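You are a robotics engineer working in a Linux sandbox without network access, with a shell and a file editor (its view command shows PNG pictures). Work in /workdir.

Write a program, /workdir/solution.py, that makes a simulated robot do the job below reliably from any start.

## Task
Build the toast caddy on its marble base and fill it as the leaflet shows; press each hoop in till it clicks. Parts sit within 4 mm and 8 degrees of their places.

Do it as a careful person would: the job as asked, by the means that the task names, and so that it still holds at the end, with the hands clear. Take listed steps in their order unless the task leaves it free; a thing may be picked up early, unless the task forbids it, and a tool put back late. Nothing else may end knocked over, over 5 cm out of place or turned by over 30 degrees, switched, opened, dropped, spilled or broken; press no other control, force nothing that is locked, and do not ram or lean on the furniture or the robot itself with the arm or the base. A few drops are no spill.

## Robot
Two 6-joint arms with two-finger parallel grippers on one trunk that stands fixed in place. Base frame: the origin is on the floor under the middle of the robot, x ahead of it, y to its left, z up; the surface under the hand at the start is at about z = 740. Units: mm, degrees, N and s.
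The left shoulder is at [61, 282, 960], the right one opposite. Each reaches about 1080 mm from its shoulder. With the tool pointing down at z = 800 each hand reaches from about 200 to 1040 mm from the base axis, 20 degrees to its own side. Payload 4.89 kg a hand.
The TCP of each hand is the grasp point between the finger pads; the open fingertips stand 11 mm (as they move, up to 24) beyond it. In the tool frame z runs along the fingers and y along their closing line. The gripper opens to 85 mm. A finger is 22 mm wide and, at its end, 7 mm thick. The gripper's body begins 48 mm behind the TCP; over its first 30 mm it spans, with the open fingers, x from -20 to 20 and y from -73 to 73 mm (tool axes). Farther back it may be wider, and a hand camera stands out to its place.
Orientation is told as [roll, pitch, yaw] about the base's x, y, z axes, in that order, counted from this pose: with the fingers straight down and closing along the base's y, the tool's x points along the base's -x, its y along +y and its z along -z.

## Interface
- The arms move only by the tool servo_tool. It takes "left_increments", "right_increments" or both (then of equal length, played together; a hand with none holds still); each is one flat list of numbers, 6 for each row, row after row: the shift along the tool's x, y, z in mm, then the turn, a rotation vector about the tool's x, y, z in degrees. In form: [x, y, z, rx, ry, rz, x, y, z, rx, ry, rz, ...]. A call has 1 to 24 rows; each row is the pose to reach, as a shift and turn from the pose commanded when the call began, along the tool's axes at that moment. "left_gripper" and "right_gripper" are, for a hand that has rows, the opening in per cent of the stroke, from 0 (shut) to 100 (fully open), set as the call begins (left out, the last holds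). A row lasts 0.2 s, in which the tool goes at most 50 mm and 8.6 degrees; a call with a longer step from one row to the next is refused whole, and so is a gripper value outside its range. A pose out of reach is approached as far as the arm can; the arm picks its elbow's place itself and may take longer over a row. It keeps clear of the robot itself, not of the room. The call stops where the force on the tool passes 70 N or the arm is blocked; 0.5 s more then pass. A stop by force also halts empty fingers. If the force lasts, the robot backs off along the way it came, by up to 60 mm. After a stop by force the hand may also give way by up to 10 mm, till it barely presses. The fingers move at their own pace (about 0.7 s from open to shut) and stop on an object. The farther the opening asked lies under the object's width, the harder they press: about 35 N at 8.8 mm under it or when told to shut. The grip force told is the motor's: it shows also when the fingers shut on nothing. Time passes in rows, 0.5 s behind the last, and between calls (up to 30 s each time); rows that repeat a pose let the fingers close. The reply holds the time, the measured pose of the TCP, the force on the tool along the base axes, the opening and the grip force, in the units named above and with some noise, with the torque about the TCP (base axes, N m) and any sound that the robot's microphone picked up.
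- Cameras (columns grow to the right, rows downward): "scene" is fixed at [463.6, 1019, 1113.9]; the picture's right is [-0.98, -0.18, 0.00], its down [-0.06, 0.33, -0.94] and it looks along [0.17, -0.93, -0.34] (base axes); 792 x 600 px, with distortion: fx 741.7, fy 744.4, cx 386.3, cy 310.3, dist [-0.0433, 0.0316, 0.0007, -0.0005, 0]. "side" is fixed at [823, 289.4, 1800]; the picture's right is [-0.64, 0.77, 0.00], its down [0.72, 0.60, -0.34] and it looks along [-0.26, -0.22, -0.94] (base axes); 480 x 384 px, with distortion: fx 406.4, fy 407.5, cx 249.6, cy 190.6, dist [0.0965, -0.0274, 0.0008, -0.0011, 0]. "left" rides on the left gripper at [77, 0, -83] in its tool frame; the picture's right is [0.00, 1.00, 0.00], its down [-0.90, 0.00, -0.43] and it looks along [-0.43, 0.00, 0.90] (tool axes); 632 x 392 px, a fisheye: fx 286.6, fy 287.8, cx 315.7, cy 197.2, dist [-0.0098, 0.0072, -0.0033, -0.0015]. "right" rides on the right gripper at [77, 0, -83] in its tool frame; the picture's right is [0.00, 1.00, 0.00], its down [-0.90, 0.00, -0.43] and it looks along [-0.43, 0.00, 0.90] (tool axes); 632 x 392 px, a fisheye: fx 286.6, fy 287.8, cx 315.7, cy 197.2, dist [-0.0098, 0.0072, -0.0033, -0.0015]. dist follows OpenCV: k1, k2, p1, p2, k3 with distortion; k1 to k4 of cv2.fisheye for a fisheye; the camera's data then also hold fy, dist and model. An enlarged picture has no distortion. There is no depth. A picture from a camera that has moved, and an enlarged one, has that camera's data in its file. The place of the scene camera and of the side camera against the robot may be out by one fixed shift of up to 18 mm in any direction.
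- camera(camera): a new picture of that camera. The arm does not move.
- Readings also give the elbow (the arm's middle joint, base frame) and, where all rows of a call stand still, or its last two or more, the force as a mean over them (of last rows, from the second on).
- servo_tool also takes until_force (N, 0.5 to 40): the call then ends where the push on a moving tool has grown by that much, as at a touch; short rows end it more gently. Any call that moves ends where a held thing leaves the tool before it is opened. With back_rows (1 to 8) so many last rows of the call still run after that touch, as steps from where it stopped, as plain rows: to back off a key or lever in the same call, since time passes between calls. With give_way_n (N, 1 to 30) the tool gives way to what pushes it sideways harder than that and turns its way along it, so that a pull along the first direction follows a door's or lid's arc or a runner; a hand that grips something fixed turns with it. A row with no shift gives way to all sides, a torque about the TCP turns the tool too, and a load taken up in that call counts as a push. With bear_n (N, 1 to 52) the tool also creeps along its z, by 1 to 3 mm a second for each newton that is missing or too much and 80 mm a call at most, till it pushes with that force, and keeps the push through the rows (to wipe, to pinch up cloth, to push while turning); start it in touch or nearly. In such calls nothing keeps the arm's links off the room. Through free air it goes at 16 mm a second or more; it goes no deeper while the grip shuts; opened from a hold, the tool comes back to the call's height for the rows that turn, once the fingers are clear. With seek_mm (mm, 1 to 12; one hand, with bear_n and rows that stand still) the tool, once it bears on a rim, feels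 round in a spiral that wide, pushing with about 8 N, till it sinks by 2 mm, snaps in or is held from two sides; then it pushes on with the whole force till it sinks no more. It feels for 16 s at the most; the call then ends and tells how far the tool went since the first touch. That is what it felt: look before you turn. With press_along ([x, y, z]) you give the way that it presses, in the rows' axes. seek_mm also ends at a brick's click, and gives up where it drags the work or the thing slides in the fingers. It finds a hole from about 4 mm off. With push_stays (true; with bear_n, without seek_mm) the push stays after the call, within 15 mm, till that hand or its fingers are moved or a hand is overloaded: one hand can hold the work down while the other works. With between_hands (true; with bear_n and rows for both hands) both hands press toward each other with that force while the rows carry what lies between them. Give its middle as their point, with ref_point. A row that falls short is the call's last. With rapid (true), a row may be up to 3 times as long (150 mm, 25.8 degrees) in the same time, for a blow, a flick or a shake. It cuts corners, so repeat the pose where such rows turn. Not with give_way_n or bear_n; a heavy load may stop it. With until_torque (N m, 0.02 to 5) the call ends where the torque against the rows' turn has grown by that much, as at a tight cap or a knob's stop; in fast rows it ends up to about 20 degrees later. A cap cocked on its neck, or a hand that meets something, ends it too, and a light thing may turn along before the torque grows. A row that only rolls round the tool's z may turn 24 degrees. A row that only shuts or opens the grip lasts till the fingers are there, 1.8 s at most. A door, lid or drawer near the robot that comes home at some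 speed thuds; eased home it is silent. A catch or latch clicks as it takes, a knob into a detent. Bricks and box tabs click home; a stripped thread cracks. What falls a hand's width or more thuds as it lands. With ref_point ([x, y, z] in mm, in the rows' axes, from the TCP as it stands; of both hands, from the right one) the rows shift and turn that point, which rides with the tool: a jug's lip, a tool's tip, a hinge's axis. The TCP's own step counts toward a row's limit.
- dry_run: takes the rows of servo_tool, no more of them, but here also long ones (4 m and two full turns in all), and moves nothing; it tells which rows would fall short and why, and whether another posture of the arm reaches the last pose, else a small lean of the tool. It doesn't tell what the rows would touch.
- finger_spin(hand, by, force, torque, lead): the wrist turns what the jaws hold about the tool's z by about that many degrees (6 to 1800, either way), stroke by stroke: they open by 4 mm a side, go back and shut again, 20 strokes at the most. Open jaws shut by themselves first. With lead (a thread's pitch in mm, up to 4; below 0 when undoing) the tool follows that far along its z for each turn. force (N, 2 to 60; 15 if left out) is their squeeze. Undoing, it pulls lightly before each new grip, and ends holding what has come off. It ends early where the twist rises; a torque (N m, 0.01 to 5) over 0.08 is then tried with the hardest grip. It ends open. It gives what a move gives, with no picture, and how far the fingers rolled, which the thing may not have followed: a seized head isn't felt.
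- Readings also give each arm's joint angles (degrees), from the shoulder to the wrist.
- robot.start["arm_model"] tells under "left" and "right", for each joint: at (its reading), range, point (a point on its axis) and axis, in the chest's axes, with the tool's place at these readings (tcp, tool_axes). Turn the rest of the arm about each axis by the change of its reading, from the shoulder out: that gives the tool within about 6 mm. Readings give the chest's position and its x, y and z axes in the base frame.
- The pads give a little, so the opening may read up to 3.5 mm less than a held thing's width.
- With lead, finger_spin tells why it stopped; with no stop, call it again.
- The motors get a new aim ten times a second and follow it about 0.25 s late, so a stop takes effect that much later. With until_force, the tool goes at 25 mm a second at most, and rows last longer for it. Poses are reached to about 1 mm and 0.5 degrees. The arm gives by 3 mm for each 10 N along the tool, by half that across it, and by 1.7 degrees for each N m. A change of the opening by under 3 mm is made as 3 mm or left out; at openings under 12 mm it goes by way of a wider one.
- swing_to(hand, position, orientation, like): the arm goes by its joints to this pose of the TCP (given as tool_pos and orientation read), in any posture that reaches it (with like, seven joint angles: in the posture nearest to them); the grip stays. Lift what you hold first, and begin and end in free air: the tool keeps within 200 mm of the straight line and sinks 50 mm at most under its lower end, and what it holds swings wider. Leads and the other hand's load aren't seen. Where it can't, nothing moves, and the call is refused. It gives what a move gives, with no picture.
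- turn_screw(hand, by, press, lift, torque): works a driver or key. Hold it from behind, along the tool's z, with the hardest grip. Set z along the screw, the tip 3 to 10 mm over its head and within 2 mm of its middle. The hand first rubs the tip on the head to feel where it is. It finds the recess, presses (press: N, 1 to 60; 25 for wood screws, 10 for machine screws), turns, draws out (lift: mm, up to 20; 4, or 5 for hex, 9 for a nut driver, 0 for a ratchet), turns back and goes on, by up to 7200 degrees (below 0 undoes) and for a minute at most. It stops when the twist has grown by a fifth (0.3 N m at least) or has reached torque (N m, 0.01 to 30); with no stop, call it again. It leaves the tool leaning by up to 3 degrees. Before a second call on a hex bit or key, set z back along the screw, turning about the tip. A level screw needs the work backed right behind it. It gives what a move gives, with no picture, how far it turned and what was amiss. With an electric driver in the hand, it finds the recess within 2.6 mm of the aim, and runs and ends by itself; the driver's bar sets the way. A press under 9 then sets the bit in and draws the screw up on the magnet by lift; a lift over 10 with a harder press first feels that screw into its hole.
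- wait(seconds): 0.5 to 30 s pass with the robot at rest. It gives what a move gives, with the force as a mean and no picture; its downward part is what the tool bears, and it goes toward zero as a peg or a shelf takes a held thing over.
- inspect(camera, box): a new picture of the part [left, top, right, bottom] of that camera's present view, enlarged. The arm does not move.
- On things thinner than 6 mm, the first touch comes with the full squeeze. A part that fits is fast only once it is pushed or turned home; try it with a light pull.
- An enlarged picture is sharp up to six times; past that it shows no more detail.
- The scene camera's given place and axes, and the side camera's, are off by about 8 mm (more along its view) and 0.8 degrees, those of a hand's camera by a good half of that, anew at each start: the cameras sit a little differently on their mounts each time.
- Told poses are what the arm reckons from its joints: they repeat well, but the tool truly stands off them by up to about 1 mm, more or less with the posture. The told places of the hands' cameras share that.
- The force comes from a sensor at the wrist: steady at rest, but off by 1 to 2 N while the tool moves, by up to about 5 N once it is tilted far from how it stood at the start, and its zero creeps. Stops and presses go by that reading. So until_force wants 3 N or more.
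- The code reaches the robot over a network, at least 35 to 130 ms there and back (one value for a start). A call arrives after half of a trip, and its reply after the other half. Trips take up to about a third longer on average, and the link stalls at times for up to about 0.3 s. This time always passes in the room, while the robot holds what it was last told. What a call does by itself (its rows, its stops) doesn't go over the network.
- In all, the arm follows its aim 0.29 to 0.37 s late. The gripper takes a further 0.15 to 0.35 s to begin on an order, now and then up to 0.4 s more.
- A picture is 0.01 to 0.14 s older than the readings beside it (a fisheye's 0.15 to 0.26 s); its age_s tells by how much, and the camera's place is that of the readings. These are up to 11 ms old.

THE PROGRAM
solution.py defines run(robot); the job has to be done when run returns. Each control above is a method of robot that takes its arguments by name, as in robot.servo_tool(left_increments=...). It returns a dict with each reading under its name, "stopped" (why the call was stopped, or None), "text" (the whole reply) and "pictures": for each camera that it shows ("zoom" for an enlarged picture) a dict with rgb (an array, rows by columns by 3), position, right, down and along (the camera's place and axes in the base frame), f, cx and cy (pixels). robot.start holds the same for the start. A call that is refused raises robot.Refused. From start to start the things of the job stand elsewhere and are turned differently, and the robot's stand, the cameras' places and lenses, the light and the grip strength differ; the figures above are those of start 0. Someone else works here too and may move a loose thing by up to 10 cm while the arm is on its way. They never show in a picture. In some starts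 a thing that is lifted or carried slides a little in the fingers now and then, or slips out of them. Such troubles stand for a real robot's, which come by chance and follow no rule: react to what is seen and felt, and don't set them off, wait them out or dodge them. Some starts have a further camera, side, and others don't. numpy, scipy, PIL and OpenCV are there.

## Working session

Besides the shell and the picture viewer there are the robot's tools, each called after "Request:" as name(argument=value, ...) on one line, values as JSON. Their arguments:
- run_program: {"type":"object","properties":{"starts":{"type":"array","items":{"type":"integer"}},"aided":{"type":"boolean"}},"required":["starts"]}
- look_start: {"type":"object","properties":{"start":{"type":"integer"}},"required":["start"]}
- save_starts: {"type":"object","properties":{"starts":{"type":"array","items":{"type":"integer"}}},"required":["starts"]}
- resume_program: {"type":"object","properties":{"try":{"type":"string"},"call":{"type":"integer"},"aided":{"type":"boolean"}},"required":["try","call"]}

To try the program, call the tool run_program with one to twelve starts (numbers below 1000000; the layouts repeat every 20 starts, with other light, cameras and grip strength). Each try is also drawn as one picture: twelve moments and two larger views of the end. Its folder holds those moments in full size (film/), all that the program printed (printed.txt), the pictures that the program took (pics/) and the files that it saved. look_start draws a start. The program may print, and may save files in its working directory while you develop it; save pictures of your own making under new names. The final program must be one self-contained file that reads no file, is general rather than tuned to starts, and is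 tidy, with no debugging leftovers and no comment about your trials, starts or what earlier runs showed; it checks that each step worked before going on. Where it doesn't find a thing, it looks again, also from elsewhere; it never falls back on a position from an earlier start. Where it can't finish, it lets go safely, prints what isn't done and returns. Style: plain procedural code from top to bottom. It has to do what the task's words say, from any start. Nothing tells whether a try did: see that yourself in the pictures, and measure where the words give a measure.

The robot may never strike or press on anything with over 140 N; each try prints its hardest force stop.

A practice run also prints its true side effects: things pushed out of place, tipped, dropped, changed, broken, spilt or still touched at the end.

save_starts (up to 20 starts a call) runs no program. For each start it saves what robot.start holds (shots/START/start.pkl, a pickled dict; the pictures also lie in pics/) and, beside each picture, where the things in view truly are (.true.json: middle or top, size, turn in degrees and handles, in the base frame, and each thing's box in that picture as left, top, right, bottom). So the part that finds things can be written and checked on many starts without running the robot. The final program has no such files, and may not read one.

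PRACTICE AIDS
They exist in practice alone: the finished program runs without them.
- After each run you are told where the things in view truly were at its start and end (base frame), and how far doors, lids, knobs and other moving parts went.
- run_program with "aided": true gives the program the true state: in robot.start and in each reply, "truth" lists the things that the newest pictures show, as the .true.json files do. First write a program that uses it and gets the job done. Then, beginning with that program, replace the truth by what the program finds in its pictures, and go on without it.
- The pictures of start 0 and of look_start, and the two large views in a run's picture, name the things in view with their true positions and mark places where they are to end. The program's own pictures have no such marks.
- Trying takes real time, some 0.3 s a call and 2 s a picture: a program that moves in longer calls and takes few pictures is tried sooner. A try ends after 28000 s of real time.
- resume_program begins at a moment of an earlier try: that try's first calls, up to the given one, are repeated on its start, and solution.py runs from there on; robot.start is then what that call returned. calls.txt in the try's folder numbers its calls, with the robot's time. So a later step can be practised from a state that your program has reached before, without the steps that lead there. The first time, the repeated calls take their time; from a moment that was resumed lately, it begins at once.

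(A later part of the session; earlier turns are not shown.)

```bash
cd /workdir && cat src/e_grip.py
```

```text
# ---------------------------------------------------------------- choosing a grip

def slab(pose, size):
    """Points on the top of something flat."""
    return placed(pose, flat_grid(np.multiply(size[:2], -0.5), np.multiply(size[:2], 0.5) + 1, 0, 3.5)).reshape(-1, 3)


def wire_skin(hoops):
    return (wire_points(hoops)[:, None] + WIRE / 2 * np.vstack([np.eye(3), -np.eye(3)])).reshape(-1, 3)


def pot_skin(pose):
    half = POT_SIZE / 2
    bands = [(half, z) for z in np.linspace(-half, half, 9)] + [(r, z) for r in (7, 15) for z in (-half, half)]
    return placed(pose, np.vstack([np.column_stack([circle(radius, 36), np.full(36, z)]) for radius, z in bands]))


def surroundings(place, hoops, pots):
    """Points on the table round the place and on all that stands on it, given the loose hoops and pots."""
    leaflet = state["base"][0] + (260, 0, 108), turn([0, -52, 0])
    clouds = [slab((np.append(place[:2], state["table"]), np.eye(3)), (260, 260)), slab(leaflet, (330, 460)),
              slab(state["base"], BASE_SIZE), wire_skin(hoops + seated("hoop"))]
    clouds += [pot_skin(pose) for pose in pots + seated("pot")]
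    if "stand" in state:
        clouds += [slab(state["stand"], STAND_SIZE), slab(shifted(state["stand"], (60, 0, -STAND_SIZE[2])), BOARD_SIZE)]
    if "rack" in state:
        clouds += [slab(state["rack"], BOARD_SIZE), slab(shifted(state["rack"], (-19, 0, TOAST_HEIGHT)), (136, 210))]
    points = np.vstack(clouds)
    return points[np.linalg.norm((points - place)[:, :2], axis=1) < 190]


def clearance(tool, opening, tip, points):
    """How near the open hand comes to the points on its way to this pose; below zero if it runs into them.
    What the fingertips only just come down on does not count."""
    points = local(tool, points)
    points = points[points[:, 2] < tip - 3]
    points[:, 1] = abs(points[:, 1])
    nearest = 50.0
    for low, high in (((-11, -50, -500), (11, opening / 2 + 10, tip + 50)),
                      ((-20, -50, -500), (20, opening / 2 + 32, tip - 36)), ((-45, -50, -500), (105, 45, -52))):
        beyond = np.maximum(low - points, points - high)
        distances = np.linalg.norm(np.maximum(beyond, 0), axis=1) + np.minimum(beyond.max(1), 0)
        nearest = distances.min(initial=nearest)
    return nearest


def room_below(tool, opening, tip, points):
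    """How much farther than this pose the fingertips could go down."""
    x, y, z = local(tool, points).T
    return np.clip(z[(abs(x) < 13) & (abs(y) < opening / 2 + 9)].min(initial=100) - tip, -3, 30)


def end_grips(part, pose, pitches):
    """Tool poses on the part's top, or on the bottom of a pot that is upside down. A pot may be taken aslant."""
    if part["kind"] != "pot":
        return [compose(twin, part["grip"]) for twin in twins(part, pose) if 0 in pitches]
    if pose[1][2, 2] < 0:
        pose = pose[0], pose[1] @ turn([180, 0, 0])
    pivot = (POT_SIZE / 2 - 9) * UP
    grips = [compose((pivot, turn([0, pitch, 0])), (part["grip"][0] - pivot, DOWN)) for pitch in pitches]
    return [compose(twin, grip) for twin in twins(part, pose)[::6] for grip in grips]


def side_grips(part, pose):
    """Tool poses across a pot near its bottom, or across a hoop's leg; they leave the top free for the other hand."""
    spots, depth = {"pot": ([(0, 0, -12)], 10), "toast": ([], 0),
                    "hoop": ([(x * HOOP_SPAN / 2, 0, z) for x in (-1, 1) for z in (32, 22, 12)], 2)}[part["kind"]]
    axis = pose[1][:, 2]
    square = axes_from(axis, unit(axis * axis[2] - UP + [1e-6, 0, 0]))
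    tools = []
    for roll, pitch in [(roll, 0) for roll in (0, -6, 6, -15, 15, -30, 30, -45, 45)] + [(0, -15), (0, 15)]:
        rotation = square @ turn([roll, pitch, 0])
        reach = fingertip_reach(part["width"]) - depth + FINGER_WIDTH / 2 * np.tan(np.radians(abs(pitch)))
        tools += [(placed(pose, spot) - reach * rotation[:, 2], rotation @ yawed(flip))
                  for spot in spots for flip in (0, 180)]
    return tools


def crowding(room):
    return 40 * np.exp(-room / 3)


def grip_cost(part, tool, opening, points):
    tip = fingertip_reach(part["width"])
    yaw, tilt = yaw_and_tilt(tool[1])
    failures = sum(np.linalg.norm(tool[0] - tried[0]) < 6 and np.trace(tool[1].T @ tried[1]) > 2.9
                   for tried in state["grips tried"])
    return (crowding(clearance(tool, opening, tip, points)) + crowding(2 * room_below(tool, opening, tip, points) + 6)
            + 0.5 * crowding((opening - part["width"]) / 2)
            + 0.15 * np.linalg.norm(tilt) + 0.02 * abs(yaw) + 0.15 * max(abs(yaw) - 100, 0) + 8 * failures)


def lies_under(pose, hoops):
    """Whether the wire of other hoops passes over this one."""
    gaps = wire_points(hoops)[:, None] - wire_points([pose])
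    return np.any((np.linalg.norm(gaps[..., :2], axis=-1) < WIRE) & (gaps[..., 2] > 2))


def choose_grip(part, poses):
    """The roomiest grip within reach on any of the like parts, as (hand, part's pose, tool's pose, opening)."""
    hoops = poses if part["kind"] == "hoop" else []
    first = placed(poses[0], part["box"].mean(0))
    pots = pots_beside(part, first) if first[2] < state["table"] + 38 else []
    choices = []
    for rank, pose in enumerate(poses):
        others = [hoop for hoop in hoops if hoop is not pose]
        points, own = surroundings(pose[0], others, pots), wire_skin([pose] if hoops else [])
        handicap = 40 * lies_under(pose, others) + (10 + 0.4 * np.linalg.norm((pose[0] - first)[:2]) if rank else 0)
        for extra, tools, openings in ((0, end_grips(part, pose, [0]), part["wide"]),
                                       (2, end_grips(part, pose, [-8, 8]), part["wide"]),
                                       (6, side_grips(part, pose), part["wide"][bool(hoops):]),
                                       (11, end_grips(part, pose, [-45, -25, 25, 45]), part["wide"])):
            for tool in tools:
                if tool[1][2, 2] < -0.62 and abs(yaw_and_tilt(tool[1])[0]) < 140:
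                    tips = placed(tool, (0, 0, fingertip_reach(part["width"]) - 8))
                    near = np.vstack([points, own[np.linalg.norm(own - tips, axis=1) > 34]])
                    cost, opening = min((grip_cost(part, tool, opening, near), opening) for opening in openings)
                    choices.append((handicap + extra + cost, pose, tool, opening))
    for _, pose, tool, opening in sorted(choices, key=lambda choice: choice[0])[:120]:
        start, high = shifted(tool, (0, 0, -65)), state["table"] + HEADROOM + 4
        way = [(np.array([500, tool[0][1], high + 60]), DOWN), at_height(start, high),
               start, tool, at_height(tool, high + part["height"])]
        for hand in (nearer_hand(pose[0]), other(nearer_hand(pose[0]))):
            if in_reach(hand, way):
                return hand, facing(part, pose, tool[1]), tool, opening
    raise Setback(f"no hand can get at the {part['kind']}")


# ---------------------------------------------------------------- taking parts

def slant(in_hand):
    """The angle between a held part's axis and the fingers; it is zero for a part that hangs by its top."""
    return angle_between(in_hand[1][:, 2], -UP)


def crosswise(in_hand):
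    return 60 < slant(in_hand) < 120


def note_held(hand, part, pose):
    """Toast lies flat between the pads, whatever its rough outline suggests."""
    position, rotation = compose(inverse(tool_pose(hand)), pose)
    if part["kind"] == "toast":
        position, rotation = position * [1, 0, 1], DOWN @ turn(turn_vector(DOWN @ rotation) * [0, 1, 0])
    state["held"][hand] = part, (position, rotation)


def close_on(hand, part, pose):
    """Toast is gripped in a single stroke to just under its thickness; a further small step would crush it."""
    opening = opening_of(hand)
    set_opening(hand, part["tight"])
    if abs(opening_of(hand) - part["width"]) > 3.5:
        set_opening(hand, opening)
        raise Setback(f"the fingers did not close on the {part['kind']}")
    note_held(hand, part, pose)


def let_go(hand):
    state["last seen"] = held_pose(hand)[0]
    part, _ = state["held"].pop(hand)
    set_opening(hand, part["loose"])


def tool_for(hand, pose):
    """The tool's pose that puts the held part at this pose."""
    return compose(pose, inverse(state["held"][hand][1]))


def set_upright(hand):
    """Rights a gripped hoop that stands aslant, since it may be wedged in a hole."""
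    pose = held_pose(hand)
    if 5 < angle_between(pose[1][:, 2], UP) < 25:
        foot = max(placed(pose, hole_places(2)), key=lambda point: point[2])
        righting = frame_along(pose[1][:, 2]).T
        feel(hand, tool_for(hand, (foot + 2 * UP + righting @ (pose[0] - foot), righting @ pose[1])), 12)


def lift(hand, rest):
    """Lifts the held part with too little force to take the base along.
    If it is stuck, the tool goes back to the pose of rest and lets go."""
    kind = state["held"][hand][0]["kind"]
    if feel(hand, moved_by(hand, 32 * UP), 6.5 if over_base(held_pose(hand)[0]) else 10):
        feel(hand, rest)
        let_go(hand)
        raise Setback(f"the {kind} does not come free")


def pick(part, hand, pose, tool, opening):
    """Comes down along the fingers, makes sure that the part is still there, grips it and lifts it.
    On a hoop's leg the fingers go a little farther, or till they touch what it lies on."""
    state["grips tried"].append(tool)
    by_leg = part["kind"] == "hoop" and crosswise(compose(inverse(tool), pose))
    travel(hand, shifted(tool, (0, 0, -65)), opening)
    settle(hand, shifted(tool, (0, 0, -65)), 3.0)
    if feel(hand, shifted(tool, (0, 0, -7 * by_leg))):
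        raise Setback("the hand met something on its way down")
    outline = above(hoop_outline, STAND_SIZE[2] + 2) if part["kind"] == "hoop" else part["outline"]
    found, support = fit(outline, pose, [look(hand, placed(pose, part["box"]))], (1, 1, 0.1, 1, 0.3, 1))
    if support < 0.55 or np.linalg.norm(found[0] - pose[0]) > 4:
        raise Setback(f"the {part['kind']} is not where it was")
    aside = local(tool_pose(hand), placed(found, local(pose, placed(tool, (0, 0, 12)))))[1]
    if abs(aside) > 1.2:
        move(hand, shifted(tool_pose(hand), (0, aside, 0)))
    if by_leg:
        feel(hand, shifted(tool_pose(hand), (0, 0, 9)), 4.0, 1.5)
    close_on(hand, part, found)
    gripped = tool_pose(hand)
    if part["kind"] == "hoop":
        set_upright(hand)
    lift(hand, gripped)


def hand_over(giver):
    """Passes a part that is held crosswise to the other hand, which takes it by its top.
    The hands lean towards each other, so that neither has to lie level."""
    taker, side = other(giver), side_of(giver)
    part, in_hand = state["held"][giver]
    top, along = unit(np.array([0, -side, 1.0])), unit(np.array([0, -side, -1.0]))
    rotation = axes_from(top, along) @ axes_from(unit(in_hand[1][:, 2] * [1, 1, 0]), UP).T
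    park(taker)
    travel(giver, (np.array([470.0, 0, state["table"] + 150]), rotation))
    pose = held_pose(giver)
    if part["kind"] == "hoop":
        pose, _ = fit(hoop_outline, pose, [look(giver, placed(pose, part["box"]))], (2, 2, 2, 3, 3, 3), (0, 0, 30))
    pose = facing(part, pose, axes_from(along if part["kind"] == "pot" else unit(0.6 * along - [1, 0, 0]), -top))
    move(taker, shifted(compose(pose, part["grip"]), (0, 0, -110)), part["wide"][0])
    spread = (2, 2, 1, 3, 3, 2) if part["kind"] == "pot" else (0.5, 2.5, 0.5, 2, 0.5, 2)
    pose, support = fit(part["outline"], pose, [look(taker, placed(pose, part["box"]))], spread)
    if support < 0.35:
        raise Setback(f"the {part['kind']} is not seen in the hand")
    tool = compose(pose, part["grip"])
    gap = -local(tool_pose(giver), placed(tool, (0, 0, fingertip_reach(part["width"])))) @ (top @ rotation)
    tool = shifted(tool, (0, 0, -max(gap + 15, 0)))
    move(taker, shifted(tool, (0, 0, -45)))
    settle(taker, shifted(tool, (0, 0, -45)))
    if feel(taker, tool):
        raise Setback("the hands met")
    close_on(taker, part, pose)
    let_go(giver)
    back_off(giver, 80)
    park(giver)


def set_down(hand):
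    """Puts what the hand holds on the free table in front of the robot, as upright as the hand can lean.
    A pot that is upside down comes to lie on its side."""
    side, in_hand = side_of(hand), state["held"][hand][1]
    lean = -slant(in_hand) if in_hand[1][0, 2] < 0 and slant(in_hand) < 60 else min(slant(in_hand), 60)
    tool = np.array([390.0, 60.0 * side, state["table"] + 20]), turn([-side * lean, 0, 0]) @ yawed(90 * side) @ DOWN
    travel(hand, tool)
    move(hand, at_height(tool, state["table"] + 110))
    feel(hand, tool)
    let_go(hand)
    back_off(hand, 60)
    rise(hand)
```

```bash
cd /workdir && cat src/f_task.py
```

```text
# ---------------------------------------------------------------- putting parts in

def watch(hand, part):
    """Stations the free hand, on its own side, so that its camera sees the part's place from the side."""
    height, angle = {"hoop": (30, 62), "pot": (26, 25), "toast": (60, 62)}[part["kind"]]
    target = placed(state["base"], np.append(part["place"][0][:2], height))
    yaw = -side_of(hand) * max(angle - side_of(hand) * yaw_of(state["base"]), 25)
    goal = viewpoint(hand, target, yaw, 58, 315)
    if miss(hand, goal) > 5:
        rise(hand)
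        with suppress(OutOfReach):
            move(hand, goal, STROKE)


def two_views(hand, part, pose):
    """The part and the base as both cameras see them."""
    corners = np.vstack([placed(pose, part["box"]), top_corners(state["base"], BASE_SIZE)])
    own = look(hand, corners)
    refit_base(own)
    return [own, registered(look(other(hand), corners))]


def measure_in_hand(hand):
    part, _ = state["held"][hand]
    pose = held_pose(hand)
    pivot = local(pose, placed(tool_pose(hand), (0, 0, 12)))
    pose, support = fit_or_widen(part["outline"], pose, two_views(hand, part, pose), (2, 1.2, 2, 2, 4, 1), pivot)
    if support < 0.45:
        raise Setback(f"the {part['kind']} is not seen in the hand")
    note_held(hand, part, pose)


def line_up(hand, part):
    """Brings the held part over its place, and corrects for how it sits in the fingers."""
    def goal():
        return tool_for(hand, compose(place_of(part), part["poise"]))

    for _ in range(4):
        if feel(hand, goal()):
            move(hand, moved_by(hand, 7 * UP))
        measure_in_hand(hand)
        if miss(hand, goal()) < 4:
            break
    else:
        raise Setback(f"the {part['kind']} cannot be brought over its place")
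    settle(hand, goal())
    foot = (0, 0, part["box"][0, 2])
    for _ in range(3):
        shift = (placed(place_of(part), foot) - placed(held_pose(hand), foot)) * [1, 1, 0]
        if np.linalg.norm(shift) > 0.72:
            move(hand, moved_by(hand, shift))


def push_till_click(hand, most, travel_limit):
    """Presses down a little at a time, till the click is heard, the force is reached or the way is used up."""
    start = tool_pose(hand)
    for _ in range(int(travel_limit / 2)):
        if state["clicked"] or state["reply"][hand + "_wrist_force"][2] > most:
            break
        servo(hand, [np.append(-2 * UP @ start[1], np.zeros(3))] * 2)


def press_hoop(hand, part):
    """Presses on the middle of the bar with the shut fingertips, set crosswise to it."""
    tool = compose(place_of(part), ((HOOP_HEIGHT + fingertip_reach(0)) * UP, yawed(90 * side_of(hand)) @ DOWN))
    rise(hand, tool[0][2] + 20)
    move(hand, shifted(tool, (0, 0, -20)), 0)
    settle(hand, shifted(tool, (0, 0, -20)))
    if feel(hand, shifted(tool, (0, 0, 4))):
        push_till_click(hand, 55, 30)


def put_in(hand, part):
    def height():
        """How far the part still has to go; a click tells better than the tool's pose."""
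        return 0 if state["clicked"] else local(place_of(part), held_pose(hand)[0])[2]

    travel(hand, tool_for(hand, place_of(part)))
    if not refit_base(look(hand, top_corners(state["base"], BASE_SIZE))):
        find_base(other(hand))
        raise Setback("the base is not where it was")
    watch(other(hand), part)
    line_up(hand, part)
    state["clicked"] = False
    goal = moved_by(hand, -(height() + (0.5 if part["kind"] == "toast" else 3)) * UP)
    feel(hand, goal)
    if part["kind"] != "toast" and 6 < height() < HOLE_DEPTH - 1.2:
        feel(hand, goal, 12)
    if height() > 6:
        raise Setback(f"the {part['kind']} does not go in")
    if part["kind"] == "hoop":
        push_till_click(hand, 0.45 * grip_force(hand), 10)
    let_go(hand)


def pose_in_seat(hand, part):
    """The pose of the part, if it is seen at its place."""
    travel(hand, compose(place_of(part), part["grip"]))
    watch(other(hand), part)
    views = two_views(hand, part, place_of(part))
    outline = above(part["outline"], 2 - part["place"][0][2])
    pose, support = fit_or_widen(outline, place_of(part), views, (2, 1.5, 1.5, 2, 2, 1))
    return pose if support > 0.55 else None


# ---------------------------------------------------------------- the job

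def find(part):
    """The poses at which the part, or others like it, can be had. If last seen at its place, it is sought there."""
    place = place_of(part)[0]
    if state["last seen"] is not None and np.linalg.norm((state["last seen"] - place)[:2]) < 30:
        pose = pose_in_seat(nearer_hand(place), part)
        if pose is not None and (in_place(part, pose) or part["kind"] == "toast"):
            return [pose]
    poses = {"hoop": find_hoops, "pot": partial(find_pot, part), "toast": find_toast}[part["kind"]]()
    if not poses:
        raise Setback(f"no {part['kind']} is to be seen")
    return poses


def holder():
    return next(iter(state["held"]))


def install(part):
    """Seats the part, starting from whatever the hands hold and the cameras see."""
    if not state["held"]:
        poses = find(part)
        if in_place(part, poses[0]):
            if part["kind"] == "hoop" and not state["clicked"]:
                travel(nearer_hand(poses[0][0]), compose(place_of(part), part["grip"]))
                press_hoop(nearer_hand(poses[0][0]), part)
            return
        if part["kind"] == "toast" and over_base(poses[0][0]):
            part = dict(part, **part["by_tip"])
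        pick(part, *choose_grip(part, poses))
    _, in_hand = state["held"][holder()]
    if crosswise(in_hand):
        hand_over(holder())
    elif part["kind"] == "pot" and slant(in_hand) > 15:
        set_down(holder())
        raise Setback("the pot has been set down for a better grip")
    hand = holder()
    put_in(hand, part)
    if part["kind"] == "hoop" and not state["clicked"]:
        press_hoop(hand, part)
    pose = pose_in_seat(hand, part)
    if pose is None or not in_place(part, pose):
        raise Setback(f"the {part['kind']} does not sit in its place")


def recover():
    """Draws both hands back out of whatever they were at, the empty ones first."""
    for hand in sorted(HANDS, key=lambda hand: hand in state["held"]):
        if hand not in state["held"] and opening_of(hand) < 12:
            set_opening(hand, 15.5)
        if hand in state["held"] and tool_pose(hand)[0][2] < clear_height(hand) - 32:
            with suppress(Setback):
                lift(hand, tool_pose(hand))
        if tool_pose(hand)[1][2, 2] > -0.98:
            with suppress(Setback):
                back_off(hand, 70)
                rise(hand)
            move(hand, parking(hand))
        rise(hand)


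def persist(name, step, *arguments):
    """Tries a step, several times if need be. Returns whether it was done.
    A picture that nothing can be computed from counts as a setback too."""
    for attempt in range(8):
        try:
            if attempt:
                recover()
            step(*arguments)
            return True
        except (Setback, ValueError) as setback:
            print(f"{name}: {setback}")
    return False


def withdraw():
    recover()
    for hand in list(state["held"]):
        set_down(hand)
    for hand in HANDS:
        park(hand)


def run(robot):
    state.clear()
    state.update({"robot": robot, "reply": dict(robot.start), "table": TABLE_Z, "held": {}, "clicked": False,
                  "to do": make_parts(), "done": [], "lens": {hand: robot.start["pictures"][hand] for hand in HANDS},
                  "balance": {hand: np.ones(3, np.float32) for hand in HANDS}})
    state["mount"] = {hand: compose(inverse(tool_pose(hand)), camera_pose(state["lens"][hand])) for hand in HANDS}
    state["base"] = spot_base([make_view(hand, state["lens"][hand]) for hand in HANDS])[0]
    if all(persist(f"{hand} camera", calibrate_camera, hand) for hand in ("right", "left")):
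        for part in list(state["to do"]):
            state.update({"last seen": None, "grips tried": [], "clicked": False})
            if not persist(part["name"], install, part):
                break
            state["done"].append(state["to do"].pop(0))
    persist("withdrawing", withdraw)
    if state["to do"]:
        print("Not done:", ", ".join(part["name"] for part in state["to do"]))
    else:
        print("The caddy is built and filled.")
```

Request:
run_program(starts=[140,141,142,143,144,145,146,147,148,149,150,151], aided=true)

```text
start 140: the program ran to its end; ended at 489 s after 303 calls; force stops 0; side effects: none; picture: runs/036_start140/film.png
truly, at the start (base frame, mm): marble caddy base middle [670.0, 97.0, 751.0], turned -4.0 degrees; red jam pot middle [499.0, 416.0, 762.0], turned -93.0 degrees; blue butter pot middle [599.0, 571.0, 762.0], turned -144.0 degrees; toast triangle middle [675.0, -106.0, 788.0], turned 0.0 degrees; toast triangle middle [675.0, -172.0, 788.0], turned 0.0 degrees; toast triangle middle [675.0, -238.0, 788.0], turned 0.0 degrees; toast triangle middle [675.0, -304.0, 788.0], turned 0.0 degrees; copper hoop middle [634.0, 485.0, 783.0], turned 0.0 degrees; copper hoop middle [634.0, 435.0, 783.0], turned 0.0 degrees; copper hoop middle [634.0, 385.0, 783.0], turned 0.0 degrees; copper hoop middle [634.0, 335.0, 783.0], turned 0.0 degrees; copper hoop middle [634.0, 285.0, 783.0], turned 0.0 degrees; black parts board middle [694.0, 385.0, 752.0], turned -90.0 degrees; blue cooling board middle [694.0, -205.0, 759.0], turned -90.0 degrees; napkin middle [676.0, -470.0, 763.0], its own corners [[683.0, -485.0, 741.0], [739.0, -551.0, 745.0], [752.0, -479.0, 771.0], [557.0, -383.0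, 743.0]], 23% lying open
truly, at the end (base frame, mm): marble caddy base middle [669.0, 96.0, 751.0], turned -4.0 degrees; red jam pot middle [664.0, 14.0, 768.0], turned 58.0 degrees; blue butter pot middle [676.0, 179.0, 768.0], turned 122.0 degrees; toast triangle middle [672.0, 132.0, 800.0], turned -4.0 degrees; toast triangle middle [670.0, 108.0, 800.0], turned -4.0 degrees; toast triangle middle [667.0, 85.0, 800.0], turned -4.0 degrees; toast triangle middle [666.0, 60.0, 800.0], turned -4.0 degrees; copper hoop middle [666.0, 49.0, 779.0], turned -5.0 degrees; copper hoop middle [667.0, 73.0, 779.0], turned -4.0 degrees; copper hoop middle [669.0, 96.0, 779.0], turned -4.0 degrees; copper hoop middle [671.0, 120.0, 779.0], turned -4.0 degrees; copper hoop middle [673.0, 144.0, 779.0], turned -4.0 degrees; napkin middle [676.0, -470.0, 763.0], its own corners [[683.0, -485.0, 741.0], [739.0, -551.0, 745.0], [752.0, -479.0, 771.0], [557.0, -383.0, 743.0]], 23% lying open; black parts board middle [694.0, 385.0, 752.0], turned -90.0 degrees
489 The caddy is built and filled.

start 141: the program ran to its end; ended at 612 s after 363 calls; force stops 0; side effects: none; picture: runs/036_start141/film.png
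truly, at the start (base frame, mm): marble caddy base middle [654.0, -17.0, 751.0], turned 2.0 degrees; red jam pot middle [775.0, 103.0, 762.0], turned 2.0 degrees; blue butter pot middle [775.0, 313.0, 772.0], turned 8.0 degrees; toast triangle middle [674.0, -207.0, 788.0], turned 0.0 degrees; toast triangle middle [674.0, -273.0, 788.0], turned 0.0 degrees; toast triangle middle [674.0, -339.0, 788.0], turned 0.0 degrees; toast triangle middle [674.0, -405.0, 788.0], turned 0.0 degrees; copper hoop middle [623.0, 396.0, 783.0], turned 1.0 degrees; copper hoop middle [624.0, 346.0, 783.0], turned 1.0 degrees; copper hoop middle [626.0, 296.0, 783.0], turned 1.0 degrees; copper hoop middle [627.0, 246.0, 783.0], turned 1.0 degrees; copper hoop middle [628.0, 196.0, 783.0], turned 1.0 degrees; blue cooling board middle [693.0, -306.0, 759.0], turned -90.0 degrees; napkin middle [677.0, -570.0, 763.0], its own corners [[683.0, -585.0, 741.0], [740.0, -651.0, 745.0], [752.0, -579.0, 771.0], [557.0, -483.0, 743.0]], 23% lying open; black parts board middle [686.0, 298.0, 752.0], turned -89.0 degrees
truly, at the end (base frame, mm): marble caddy base middle [653.0, -17.0, 751.0], turned 2.0 degrees; red jam pot middle [656.0, -100.0, 768.0], turned -29.0 degrees; blue butter pot middle [649.0, 66.0, 768.0], turned -80.0 degrees; toast triangle middle [651.0, 20.0, 800.0], turned 2.0 degrees; toast triangle middle [653.0, -4.0, 800.0], turned 2.0 degrees; toast triangle middle [653.0, -28.0, 800.0], turned 2.0 degrees; toast triangle middle [654.0, -52.0, 800.0], turned 2.0 degrees; copper hoop middle [654.0, -65.0, 779.0], turned 3.0 degrees; copper hoop middle [653.0, -41.0, 779.0], turned 3.0 degrees; copper hoop middle [653.0, -17.0, 779.0], turned 3.0 degrees; copper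 hoop middle [652.0, 7.0, 779.0], turned -178.0 degrees; copper hoop middle [651.0, 31.0, 779.0], turned 3.0 degrees; napkin middle [677.0, -570.0, 763.0], its own corners [[683.0, -585.0, 741.0], [740.0, -651.0, 745.0], [752.0, -579.0, 771.0], [557.0, -483.0, 743.0]], 23% lying open; black parts board middle [686.0, 298.0, 752.0], turned -89.0 degrees; blue cooling board middle [693.0, -306.0, 759.0], turned -90.0 degrees
95 hoop 2: the hoop slipped out of the fingers
156 hoop 2: the hoop slipped out of the fingers
612 The caddy is built and filled.

start 142: the program ran to its end; ended at 469 s after 289 calls; force stops 0; side effects: none; picture: runs/036_start142/film.png
truly, at the start (base frame, mm): marble caddy base middle [586.0, -71.0, 751.0], turned 2.0 degrees; red jam pot middle [539.0, 416.0, 767.0], turned -171.0 degrees; blue butter pot middle [687.0, 360.0, 772.0], turned 22.0 degrees; toast triangle middle [575.0, -256.0, 788.0], turned 0.0 degrees; toast triangle middle [575.0, -322.0, 788.0], turned 0.0 degrees; toast triangle middle [575.0, -388.0, 788.0], turned 0.0 degrees; toast triangle middle [575.0, -454.0, 788.0], turned 0.0 degrees; copper hoop middle [531.0, 349.0, 783.0], turned -3.0 degrees; copper hoop middle [529.0, 299.0, 783.0], turned -3.0 degrees; copper hoop middle [526.0, 249.0, 783.0], turned -3.0 degrees; copper hoop middle [523.0, 199.0, 783.0], turned -3.0 degrees; copper hoop middle [520.0, 149.0, 783.0], turned -3.0 degrees; blue cooling board middle [594.0, -355.0, 759.0], turned -90.0 degrees; black parts board middle [586.0, 246.0, 752.0], turned -93.0 degrees; napkin middle [576.0, -620.0, 763.0], its own corners [[583.0, -635.0, 741.0], [639.0, -701.0, 745.0], [652.0, -629.0, 771.0], [457.0, -533.0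, 743.0]], 23% lying open; leaflet middle [858.0, -53.0, 873.0], turned -90.0 degrees
truly, at the end (base frame, mm): marble caddy base middle [585.0, -71.0, 751.0], turned 2.0 degrees; red jam pot middle [587.0, -155.0, 768.0], turned -79.0 degrees; blue butter pot middle [583.0, 12.0, 768.0], turned -66.0 degrees; toast triangle middle [584.0, -36.0, 800.0], turned 2.0 degrees; toast triangle middle [585.0, -59.0, 800.0], turned 2.0 degrees; toast triangle middle [585.0, -83.0, 800.0], turned 2.0 degrees; toast triangle middle [586.0, -107.0, 800.0], turned 2.0 degrees; copper hoop middle [586.0, -119.0, 779.0], turned 2.0 degrees; copper hoop middle [586.0, -95.0, 779.0], turned 1.0 degrees; copper hoop middle [585.0, -71.0, 779.0], turned 1.0 degrees; copper hoop middle [584.0, -47.0, 779.0], turned 1.0 degrees; copper hoop middle [584.0, -23.0, 779.0], turned 1.0 degrees; napkin middle [576.0, -620.0, 763.0], its own corners [[583.0, -635.0, 741.0], [639.0, -701.0, 745.0], [652.0, -629.0, 771.0], [457.0, -533.0, 743.0]], 23% lying open; blue cooling board middle [594.0, -355.0, 759.0], turned -90.0 degrees; black parts board middle [586.0, 246.0, 752.0], turned -93.0 degrees
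468 The caddy is built and filled.

start 143: the program ran to its end; ended at 522 s after 313 calls; force stops 0; side effects: none; picture: runs/036_start143/film.png
truly, at the start (base frame, mm): marble caddy base middle [568.0, 26.0, 751.0], turned 0.0 degrees; red jam pot middle [675.0, 174.0, 767.0], turned -171.0 degrees; blue butter pot middle [640.0, 259.0, 772.0], turned 98.0 degrees; toast triangle middle [575.0, -156.0, 788.0], turned 0.0 degrees; toast triangle middle [575.0, -222.0, 788.0], turned 0.0 degrees; toast triangle middle [575.0, -288.0, 788.0], turned 0.0 degrees; toast triangle middle [575.0, -354.0, 788.0], turned 0.0 degrees; copper hoop middle [530.0, 445.0, 783.0], turned 0.0 degrees; copper hoop middle [530.0, 395.0, 783.0], turned 0.0 degrees; copper hoop middle [530.0, 345.0, 783.0], turned 0.0 degrees; copper hoop middle [530.0, 295.0, 783.0], turned 0.0 degrees; copper hoop middle [530.0, 245.0, 783.0], turned 0.0 degrees; blue cooling board middle [594.0, -255.0, 759.0], turned -90.0 degrees; black parts board middle [590.0, 345.0, 752.0], turned -90.0 degrees; napkin middle [577.0, -520.0, 763.0], its own corners [[583.0, -535.0, 741.0], [640.0, -601.0, 745.0], [652.0, -529.0, 771.0], [457.0, -433.0, 743.0]], 23% lying open; leaflet middle [860.0, 25.0, 873.0], turned -90.0 degrees
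truly, at the end (base frame, mm): marble caddy base middle [568.0, 26.0, 751.0], turned 0.0 degrees; red jam pot middle [568.0, -57.0, 768.0], turned -81.0 degrees; blue butter pot middle [569.0, 108.0, 768.0], turned 11.0 degrees; toast triangle middle [568.0, 62.0, 800.0], turned 0.0 degrees; toast triangle middle [567.0, 38.0, 800.0], turned 0.0 degrees; toast triangle middle [568.0, 15.0, 800.0], turned 0.0 degrees; toast triangle middle [567.0, -10.0, 800.0], turned 0.0 degrees; copper hoop middle [568.0, -22.0, 779.0], turned -1.0 degrees; copper hoop middle [568.0, 2.0, 779.0], turned -1.0 degrees; copper hoop middle [568.0, 26.0, 779.0], turned 0.0 degrees; copper hoop middle [569.0, 50.0, 779.0], turned 0.0 degrees; copper hoop middle [569.0, 74.0, 779.0], turned -1.0 degrees; napkin middle [577.0, -520.0, 763.0], its own corners [[583.0, -535.0, 741.0], [640.0, -601.0, 745.0], [652.0, -529.0, 771.0], [457.0, -433.0, 743.0]], 23% lying open; black parts board middle [590.0, 346.0, 752.0], turned -90.0 degrees; blue cooling board middle [594.0, -255.0, 759.0], turned -90.0 degrees
522 The caddy is built and filled.

start 144: the program ran to its end; ended at 499 s after 312 calls; force stops 0; side effects: none; picture: runs/036_start144/film.png
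truly, at the start (base frame, mm): marble caddy base middle [645.0, -5.0, 751.0], turned 11.0 degrees; red jam pot middle [501.0, 173.0, 762.0], turned 91.0 degrees; blue butter pot middle [529.0, 256.0, 768.0], turned 83.0 degrees; toast triangle middle [665.0, -202.0, 788.0], turned -3.0 degrees; toast triangle middle [661.0, -268.0, 788.0], turned -3.0 degrees; toast triangle middle [657.0, -334.0, 788.0], turned -3.0 degrees; toast triangle middle [653.0, -399.0, 788.0], turned -3.0 degrees; copper hoop middle [634.0, 385.0, 783.0], turned 0.0 degrees; copper hoop middle [634.0, 335.0, 783.0], turned 0.0 degrees; copper hoop middle [634.0, 285.0, 783.0], turned 0.0 degrees; copper hoop middle [634.0, 235.0, 783.0], turned 0.0 degrees; copper hoop middle [634.0, 185.0, 783.0], turned 0.0 degrees; blue cooling board middle [678.0, -302.0, 759.0], turned -93.0 degrees; napkin middle [677.0, -570.0, 763.0], its own corners [[683.0, -585.0, 741.0], [740.0, -651.0, 745.0], [752.0, -579.0, 771.0], [557.0, -483.0, 743.0]], 23% lying open; black parts board middle [694.0, 285.0, 752.0], turned -90.0 degrees
truly, at the end (base frame, mm): marble caddy base middle [645.0, -4.0, 751.0], turned 11.0 degrees; red jam pot middle [661.0, -86.0, 768.0], turned -179.0 degrees; blue butter pot middle [630.0, 77.0, 768.0], turned 0.0 degrees; toast triangle middle [638.0, 31.0, 800.0], turned 11.0 degrees; toast triangle middle [643.0, 8.0, 800.0], turned 11.0 degrees; toast triangle middle [647.0, -17.0, 800.0], turned 11.0 degrees; toast triangle middle [652.0, -41.0, 800.0], turned 11.0 degrees; copper hoop middle [654.0, -52.0, 779.0], turned 11.0 degrees; copper hoop middle [650.0, -28.0, 779.0], turned 11.0 degrees; copper hoop middle [645.0, -4.0, 779.0], turned 11.0 degrees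; copper hoop middle [641.0, 19.0, 779.0], turned 11.0 degrees; copper hoop middle [636.0, 43.0, 779.0], turned 11.0 degrees; napkin middle [677.0, -570.0, 763.0], its own corners [[683.0, -585.0, 741.0], [740.0, -651.0, 745.0], [752.0, -579.0, 771.0], [557.0, -483.0, 743.0]], 23% lying open; blue cooling board middle [678.0, -302.0, 759.0], turned -93.0 degrees; black parts board middle [694.0, 285.0, 752.0], turned -90.0 degrees
498 The caddy is built and filled.

start 145: the program ran to its end; ended at 497 s after 304 calls; force stops 0; side effects: none; picture: runs/036_start145/film.png
truly, at the start (base frame, mm): marble caddy base middle [648.0, -54.0, 751.0], turned -2.0 degrees; red jam pot middle [533.0, -30.0, 762.0], turned 81.0 degrees; blue butter pot middle [603.0, 404.0, 767.0], turned 153.0 degrees; toast triangle middle [610.0, -249.0, 788.0], turned -4.0 degrees; toast triangle middle [605.0, -315.0, 788.0], turned -4.0 degrees; toast triangle middle [600.0, -380.0, 788.0], turned -4.0 degrees; toast triangle middle [596.0, -446.0, 788.0], turned -4.0 degrees; copper hoop middle [584.0, 335.0, 783.0], turned 0.0 degrees; copper hoop middle [584.0, 285.0, 783.0], turned 0.0 degrees; copper hoop middle [584.0, 235.0, 783.0], turned 0.0 degrees; copper hoop middle [584.0, 185.0, 783.0], turned 0.0 degrees; copper hoop middle [584.0, 135.0, 783.0], turned 0.0 degrees; blue cooling board middle [622.0, -349.0, 759.0], turned -94.0 degrees; black parts board middle [644.0, 235.0, 752.0], turned -90.0 degrees; napkin middle [627.0, -620.0, 763.0], its own corners [[633.0, -635.0, 741.0], [690.0, -701.0, 745.0], [702.0, -629.0, 771.0], [507.0, -533.0, 743.0]], 23% lying open
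truly, at the end (base frame, mm): marble caddy base middle [647.0, -55.0, 751.0], turned -2.0 degrees; red jam pot middle [644.0, -138.0, 768.0], turned 169.0 degrees; blue butter pot middle [651.0, 29.0, 768.0], turned 63.0 degrees; toast triangle middle [648.0, -18.0, 800.0], turned -2.0 degrees; toast triangle middle [647.0, -43.0, 800.0], turned -3.0 degrees; toast triangle middle [646.0, -67.0, 800.0], turned -3.0 degrees; toast triangle middle [644.0, -90.0, 800.0], turned -2.0 degrees; copper hoop middle [645.0, -103.0, 779.0], turned -2.0 degrees; copper hoop middle [646.0, -79.0, 779.0], turned -2.0 degrees; copper hoop middle [647.0, -55.0, 779.0], turned -2.0 degrees; copper hoop middle [648.0, -31.0, 779.0], turned -2.0 degrees; copper hoop middle [649.0, -7.0, 779.0], turned -3.0 degrees; napkin middle [627.0, -620.0, 763.0], its own corners [[633.0, -635.0, 741.0], [690.0, -701.0, 745.0], [702.0, -629.0, 771.0], [507.0, -533.0, 743.0]], 23% lying open; blue cooling board middle [622.0, -349.0, 759.0], turned -94.0 degrees; black parts board middle [644.0, 235.0, 752.0], turned -90.0 degrees
497 The caddy is built and filled.

start 146: the program ran to its end; ended at 467 s after 293 calls; force stops 0; side effects: none; picture: runs/036_start146/film.png
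truly, at the start (base frame, mm): marble caddy base middle [644.0, -2.0, 751.0], turned 7.0 degrees; red jam pot middle [697.0, 245.0, 772.0], turned 61.0 degrees; blue butter pot middle [705.0, 413.0, 772.0], turned 85.0 degrees; toast triangle middle [596.0, -202.0, 788.0], turned 4.0 degrees; toast triangle middle [601.0, -267.0, 788.0], turned 4.0 degrees; toast triangle middle [606.0, -333.0, 788.0], turned 4.0 degrees; toast triangle middle [612.0, -399.0, 788.0], turned 4.0 degrees; copper hoop middle [584.0, 385.0, 783.0], turned 0.0 degrees; copper hoop middle [584.0, 335.0, 783.0], turned 0.0 degrees; copper hoop middle [584.0, 285.0, 783.0], turned 0.0 degrees; copper hoop middle [584.0, 235.0, 783.0], turned 0.0 degrees; copper hoop middle [584.0, 185.0, 783.0], turned 0.0 degrees; blue cooling board middle [623.0, -299.0, 759.0], turned -86.0 degrees; napkin middle [627.0, -570.0, 763.0], its own corners [[633.0, -585.0, 741.0], [690.0, -651.0, 745.0], [702.0, -579.0, 771.0], [507.0, -483.0, 743.0]], 23% lying open; black parts board middle [644.0, 285.0, 752.0], turned -90.0 degrees
truly, at the end (base frame, mm): marble caddy base middle [644.0, -1.0, 751.0], turned 7.0 degrees; red jam pot middle [654.0, -83.0, 768.0], turned 160.0 degrees; blue butter pot middle [634.0, 81.0, 768.0], turned 1.0 degrees; toast triangle middle [641.0, 35.0, 800.0], turned 7.0 degrees; toast triangle middle [643.0, 11.0, 800.0], turned 7.0 degrees; toast triangle middle [647.0, -13.0, 800.0], turned 7.0 degrees; toast triangle middle [649.0, -36.0, 800.0], turned 7.0 degrees; copper hoop middle [650.0, -49.0, 779.0], turned 7.0 degrees; copper hoop middle [647.0, -25.0, 779.0], turned 7.0 degrees; copper hoop middle [644.0, -1.0, 779.0], turned 7.0 degrees; copper hoop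 middle [641.0, 23.0, 779.0], turned 7.0 degrees; copper hoop middle [639.0, 46.0, 779.0], turned 7.0 degrees; napkin middle [627.0, -570.0, 763.0], its own corners [[633.0, -585.0, 741.0], [690.0, -651.0, 745.0], [702.0, -579.0, 771.0], [507.0, -483.0, 743.0]], 23% lying open; blue cooling board middle [623.0, -299.0, 759.0], turned -86.0 degrees; black parts board middle [644.0, 285.0, 752.0], turned -90.0 degrees
467 The caddy is built and filled.

start 147: the program ran to its end; ended at 480 s after 297 calls; force stops 0; side effects: none; picture: runs/036_start147/film.png
truly, at the start (base frame, mm): marble caddy base middle [675.0, 38.0, 751.0], turned 8.0 degrees; red jam pot middle [720.0, 389.0, 772.0], turned 104.0 degrees; blue butter pot middle [600.0, 519.0, 762.0], turned -23.0 degrees; toast triangle middle [675.0, -156.0, 788.0], turned 0.0 degrees; toast triangle middle [675.0, -222.0, 788.0], turned 0.0 degrees; toast triangle middle [675.0, -288.0, 788.0], turned 0.0 degrees; toast triangle middle [675.0, -354.0, 788.0], turned 0.0 degrees; copper hoop middle [634.0, 435.0, 783.0], turned 0.0 degrees; copper hoop middle [634.0, 385.0, 783.0], turned 0.0 degrees; copper hoop middle [634.0, 335.0, 783.0], turned 0.0 degrees; copper hoop middle [634.0, 285.0, 783.0], turned 0.0 degrees; copper hoop middle [634.0, 235.0, 783.0], turned 0.0 degrees; black parts board middle [694.0, 335.0, 752.0], turned -90.0 degrees; blue cooling board middle [694.0, -255.0, 759.0], turned -90.0 degrees; napkin middle [677.0, -520.0, 763.0], its own corners [[683.0, -535.0, 741.0], [740.0, -601.0, 745.0], [752.0, -529.0, 771.0], [557.0, -433.0, 743.0]], 23% lying open
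truly, at the end (base frame, mm): marble caddy base middle [675.0, 38.0, 751.0], turned 8.0 degrees; red jam pot middle [688.0, -45.0, 768.0], turned -158.0 degrees; blue butter pot middle [664.0, 120.0, 768.0], turned -104.0 degrees; toast triangle middle [669.0, 73.0, 800.0], turned 8.0 degrees; toast triangle middle [674.0, 50.0, 800.0], turned 8.0 degrees; toast triangle middle [677.0, 26.0, 800.0], turned 8.0 degrees; toast triangle middle [679.0, 1.0, 800.0], turned 8.0 degrees; copper hoop middle [682.0, -10.0, 779.0], turned 8.0 degrees; copper hoop middle [679.0, 14.0, 779.0], turned 8.0 degrees; copper hoop middle [675.0, 38.0, 779.0], turned 9.0 degrees; copper hoop middle [672.0, 61.0, 779.0], turned 8.0 degrees; copper hoop middle [668.0, 85.0, 779.0], turned 8.0 degrees; napkin middle [677.0, -520.0, 763.0], its own corners [[683.0, -535.0, 741.0], [740.0, -601.0, 745.0], [752.0, -529.0, 771.0], [557.0, -433.0, 743.0]], 23% lying open; black parts board middle [694.0, 335.0, 752.0], turned -90.0 degrees; blue cooling board middle [694.0, -255.0, 759.0], turned -90.0 degrees
480 The caddy is built and filled.

start 148: the program ran to its end; ended at 515 s after 308 calls; force stops 0; side effects: none; picture: runs/036_start148/film.png
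truly, at the start (base frame, mm): marble caddy base middle [578.0, 147.0, 751.0], turned -8.0 degrees; red jam pot middle [465.0, 259.0, 762.0], turned -28.0 degrees; blue butter pot middle [463.0, 535.0, 772.0], turned 177.0 degrees; toast triangle middle [560.0, -59.0, 788.0], turned 0.0 degrees; toast triangle middle [560.0, -125.0, 788.0], turned 0.0 degrees; toast triangle middle [559.0, -191.0, 788.0], turned 0.0 degrees; toast triangle middle [559.0, -257.0, 788.0], turned 0.0 degrees; copper hoop middle [534.0, 535.0, 783.0], turned 0.0 degrees; copper hoop middle [534.0, 485.0, 783.0], turned 0.0 degrees; copper hoop middle [534.0, 435.0, 783.0], turned 0.0 degrees; copper hoop middle [534.0, 385.0, 783.0], turned 0.0 degrees; copper hoop middle [534.0, 335.0, 783.0], turned 0.0 degrees; blue cooling board middle [579.0, -158.0, 759.0], turned -90.0 degrees; black parts board middle [594.0, 435.0, 752.0], turned -90.0 degrees; napkin middle [576.0, -420.0, 763.0], its own corners [[583.0, -435.0, 741.0], [639.0, -501.0, 745.0], [652.0, -429.0, 771.0], [457.0, -333.0, 743.0]], 23% lying open; leaflet middle [856.0, 137.0, 873.0], turned -91.0 degrees
truly, at the end (base frame, mm): marble caddy base middle [578.0, 147.0, 751.0], turned -8.0 degrees; red jam pot middle [566.0, 65.0, 768.0], turned 54.0 degrees; blue butter pot middle [589.0, 229.0, 768.0], turned 58.0 degrees; toast triangle middle [584.0, 184.0, 800.0], turned -9.0 degrees; toast triangle middle [580.0, 160.0, 800.0], turned -8.0 degrees; toast triangle middle [577.0, 136.0, 800.0], turned -8.0 degrees; toast triangle middle [572.0, 113.0, 800.0], turned -9.0 degrees; copper hoop middle [571.0, 100.0, 779.0], turned -8.0 degrees; copper hoop middle [574.0, 124.0, 779.0], turned -8.0 degrees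; copper hoop middle [578.0, 147.0, 779.0], turned -8.0 degrees; copper hoop middle [581.0, 171.0, 779.0], turned -8.0 degrees; copper hoop middle [585.0, 195.0, 779.0], turned -8.0 degrees; napkin middle [576.0, -420.0, 763.0], its own corners [[583.0, -435.0, 741.0], [639.0, -501.0, 745.0], [652.0, -429.0, 771.0], [457.0, -333.0, 743.0]], 23% lying open; black parts board middle [594.0, 435.0, 752.0], turned -90.0 degrees
250 butter pot: the pot does not come free
515 The caddy is built and filled.

start 149: the program ran to its end; ended at 521 s after 321 calls; force stops 0; side effects: none; picture: runs/036_start149/film.png
truly, at the start (base frame, mm): marble caddy base middle [598.0, 51.0, 751.0], turned -18.0 degrees; red jam pot middle [759.0, 23.0, 762.0], turned 3.0 degrees; blue butter pot middle [446.0, 405.0, 762.0], turned -95.0 degrees; toast triangle middle [625.0, -156.0, 788.0], turned 0.0 degrees; toast triangle middle [625.0, -222.0, 788.0], turned 0.0 degrees; toast triangle middle [625.0, -288.0, 788.0], turned 0.0 degrees; toast triangle middle [625.0, -354.0, 788.0], turned 0.0 degrees; copper hoop middle [582.0, 465.0, 783.0], turned -2.0 degrees; copper hoop middle [580.0, 415.0, 783.0], turned -2.0 degrees; copper hoop middle [578.0, 365.0, 783.0], turned -2.0 degrees; copper hoop middle [576.0, 315.0, 783.0], turned -2.0 degrees; copper hoop middle [574.0, 265.0, 783.0], turned -2.0 degrees; blue cooling board middle [644.0, -255.0, 759.0], turned -90.0 degrees; black parts board middle [638.0, 363.0, 752.0], turned -92.0 degrees; napkin middle [626.0, -520.0, 763.0], its own corners [[633.0, -535.0, 741.0], [689.0, -601.0, 745.0], [702.0, -529.0, 771.0], [507.0, -433.0, 743.0]], 23% lying open; leaflet middle [900.0, 56.0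, 873.0], turned -90.0 degrees
truly, at the end (base frame, mm): marble caddy base middle [598.0, 51.0, 751.0], turned -18.0 degrees; red jam pot middle [572.0, -29.0, 768.0], turned 79.0 degrees; blue butter pot middle [623.0, 129.0, 768.0], turned -117.0 degrees; toast triangle middle [609.0, 85.0, 800.0], turned -18.0 degrees; toast triangle middle [601.0, 62.0, 800.0], turned -18.0 degrees; toast triangle middle [594.0, 39.0, 800.0], turned -18.0 degrees; toast triangle middle [586.0, 17.0, 800.0], turned -18.0 degrees; copper hoop middle [583.0, 5.0, 779.0], turned -18.0 degrees; copper hoop middle [590.0, 28.0, 779.0], turned -18.0 degrees; copper hoop middle [598.0, 51.0, 779.0], turned -18.0 degrees; copper hoop middle [605.0, 73.0, 779.0], turned -18.0 degrees; copper hoop middle [612.0, 96.0, 779.0], turned -18.0 degrees; napkin middle [626.0, -520.0, 763.0], its own corners [[633.0, -535.0, 741.0], [689.0, -601.0, 745.0], [702.0, -529.0, 771.0], [507.0, -433.0, 743.0]], 23% lying open; black parts board middle [638.0, 363.0, 752.0], turned -92.0 degrees; blue cooling board middle [644.0, -255.0, 759.0], turned -90.0 degrees
521 The caddy is built and filled.

start 150: the program ran to its end; ended at 489 s after 319 calls; force stops 0; side effects: none; picture: runs/036_start150/film.png
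truly, at the start (base frame, mm): marble caddy base middle [718.0, 133.0, 751.0], turned -6.0 degrees; red jam pot middle [607.0, 172.0, 762.0], turned -102.0 degrees; blue butter pot middle [866.0, 533.0, 772.0], turned -25.0 degrees; toast triangle middle [725.0, -56.0, 788.0], turned 0.0 degrees; toast triangle middle [725.0, -122.0, 788.0], turned 0.0 degrees; toast triangle middle [725.0, -188.0, 788.0], turned 0.0 degrees; toast triangle middle [725.0, -254.0, 788.0], turned 0.0 degrees; copper hoop middle [667.0, 532.0, 783.0], turned 3.0 degrees; copper hoop middle [670.0, 482.0, 783.0], turned 3.0 degrees; copper hoop middle [673.0, 433.0, 783.0], turned 3.0 degrees; copper hoop middle [676.0, 383.0, 783.0], turned 3.0 degrees; copper hoop middle [679.0, 333.0, 783.0], turned 3.0 degrees; black parts board middle [733.0, 436.0, 752.0], turned -87.0 degrees; blue cooling board middle [744.0, -155.0, 759.0], turned -90.0 degrees
truly, at the end (base frame, mm): marble caddy base middle [718.0, 133.0, 751.0], turned -6.0 degrees; red jam pot middle [710.0, 50.0, 768.0], turned -15.0 degrees; blue butter pot middle [726.0, 216.0, 768.0], turned -120.0 degrees; toast triangle middle [721.0, 169.0, 800.0], turned -6.0 degrees; toast triangle middle [717.0, 145.0, 800.0], turned -6.0 degrees; toast triangle middle [715.0, 122.0, 800.0], turned -6.0 degrees; toast triangle middle [713.0, 98.0, 800.0], turned -6.0 degrees; copper hoop middle [713.0, 85.0, 779.0], turned -6.0 degrees; copper hoop middle [715.0, 109.0, 779.0], turned -7.0 degrees; copper hoop middle [718.0, 133.0, 779.0], turned -6.0 degrees; copper hoop middle [720.0, 157.0, 779.0], turned -6.0 degrees; copper hoop middle [723.0, 180.0, 779.0], turned -6.0 degrees; napkin middle [726.0, -420.0, 763.0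], its own corners [[733.0, -435.0, 741.0], [789.0, -501.0, 745.0], [802.0, -429.0, 771.0], [607.0, -333.0, 743.0]], 23% lying open; black parts board middle [733.0, 436.0, 752.0], turned -87.0 degrees
190 hoop 5: the hoop slipped out of the fingers
489 The caddy is built and filled.

start 151: the program ran to its end; ended at 515 s after 317 calls; force stops 0; side effects: none; picture: runs/036_start151/film.png
truly, at the start (base frame, mm): marble caddy base middle [694.0, 59.0, 751.0], turned 15.0 degrees; red jam pot middle [555.0, 106.0, 762.0], turned -89.0 degrees; blue butter pot middle [775.0, 452.0, 772.0], turned -146.0 degrees; toast triangle middle [657.0, -143.0, 788.0], turned -2.0 degrees; toast triangle middle [654.0, -209.0, 788.0], turned -2.0 degrees; toast triangle middle [651.0, -275.0, 788.0], turned -2.0 degrees; toast triangle middle [649.0, -341.0, 788.0], turned -2.0 degrees; copper hoop middle [625.0, 458.0, 783.0], turned -1.0 degrees; copper hoop middle [624.0, 408.0, 783.0], turned -1.0 degrees; copper hoop middle [623.0, 358.0, 783.0], turned -1.0 degrees; copper hoop middle [621.0, 308.0, 783.0], turned -1.0 degrees; copper hoop middle [620.0, 258.0, 783.0], turned -1.0 degrees; blue cooling board middle [672.0, -243.0, 759.0], turned -92.0 degrees; black parts board middle [683.0, 357.0, 752.0], turned -91.0 degrees; napkin middle [676.0, -520.0, 763.0], its own corners [[683.0, -535.0, 741.0], [739.0, -601.0, 745.0], [752.0, -529.0, 771.0], [557.0, -433.0, 743.0]], 23% lying open; leaflet middle [954.0, 15.0, 873.0], turned -90.0 degrees
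truly, at the end (base frame, mm): marble caddy base middle [695.0, 59.0, 751.0], turned 15.0 degrees; red jam pot middle [716.0, -21.0, 768.0], turned 20.0 degrees; blue butter pot middle [673.0, 140.0, 768.0], turned 139.0 degrees; toast triangle middle [686.0, 93.0, 800.0], turned 15.0 degrees; toast triangle middle [692.0, 71.0, 800.0], turned 15.0 degrees; toast triangle middle [698.0, 48.0, 800.0], turned 15.0 degrees; toast triangle middle [704.0, 25.0, 800.0], turned 15.0 degrees; copper hoop middle [707.0, 13.0, 779.0], turned 15.0 degrees; copper hoop middle [701.0, 36.0, 779.0], turned 15.0 degrees; copper hoop middle [695.0, 59.0, 779.0], turned 15.0 degrees; copper hoop middle [688.0, 82.0, 779.0], turned 15.0 degrees; copper hoop middle [682.0, 106.0, 779.0], turned 16.0 degrees; napkin middle [676.0, -520.0, 763.0], its own corners [[683.0, -535.0, 741.0], [739.0, -601.0, 745.0], [752.0, -529.0, 771.0], [557.0, -433.0, 743.0]], 23% lying open; black parts board middle [683.0, 357.0, 752.0], turned -91.0 degrees; blue cooling board middle [672.0, -243.0, 759.0], turned -92.0 degrees
514 The caddy is built and filled.
```

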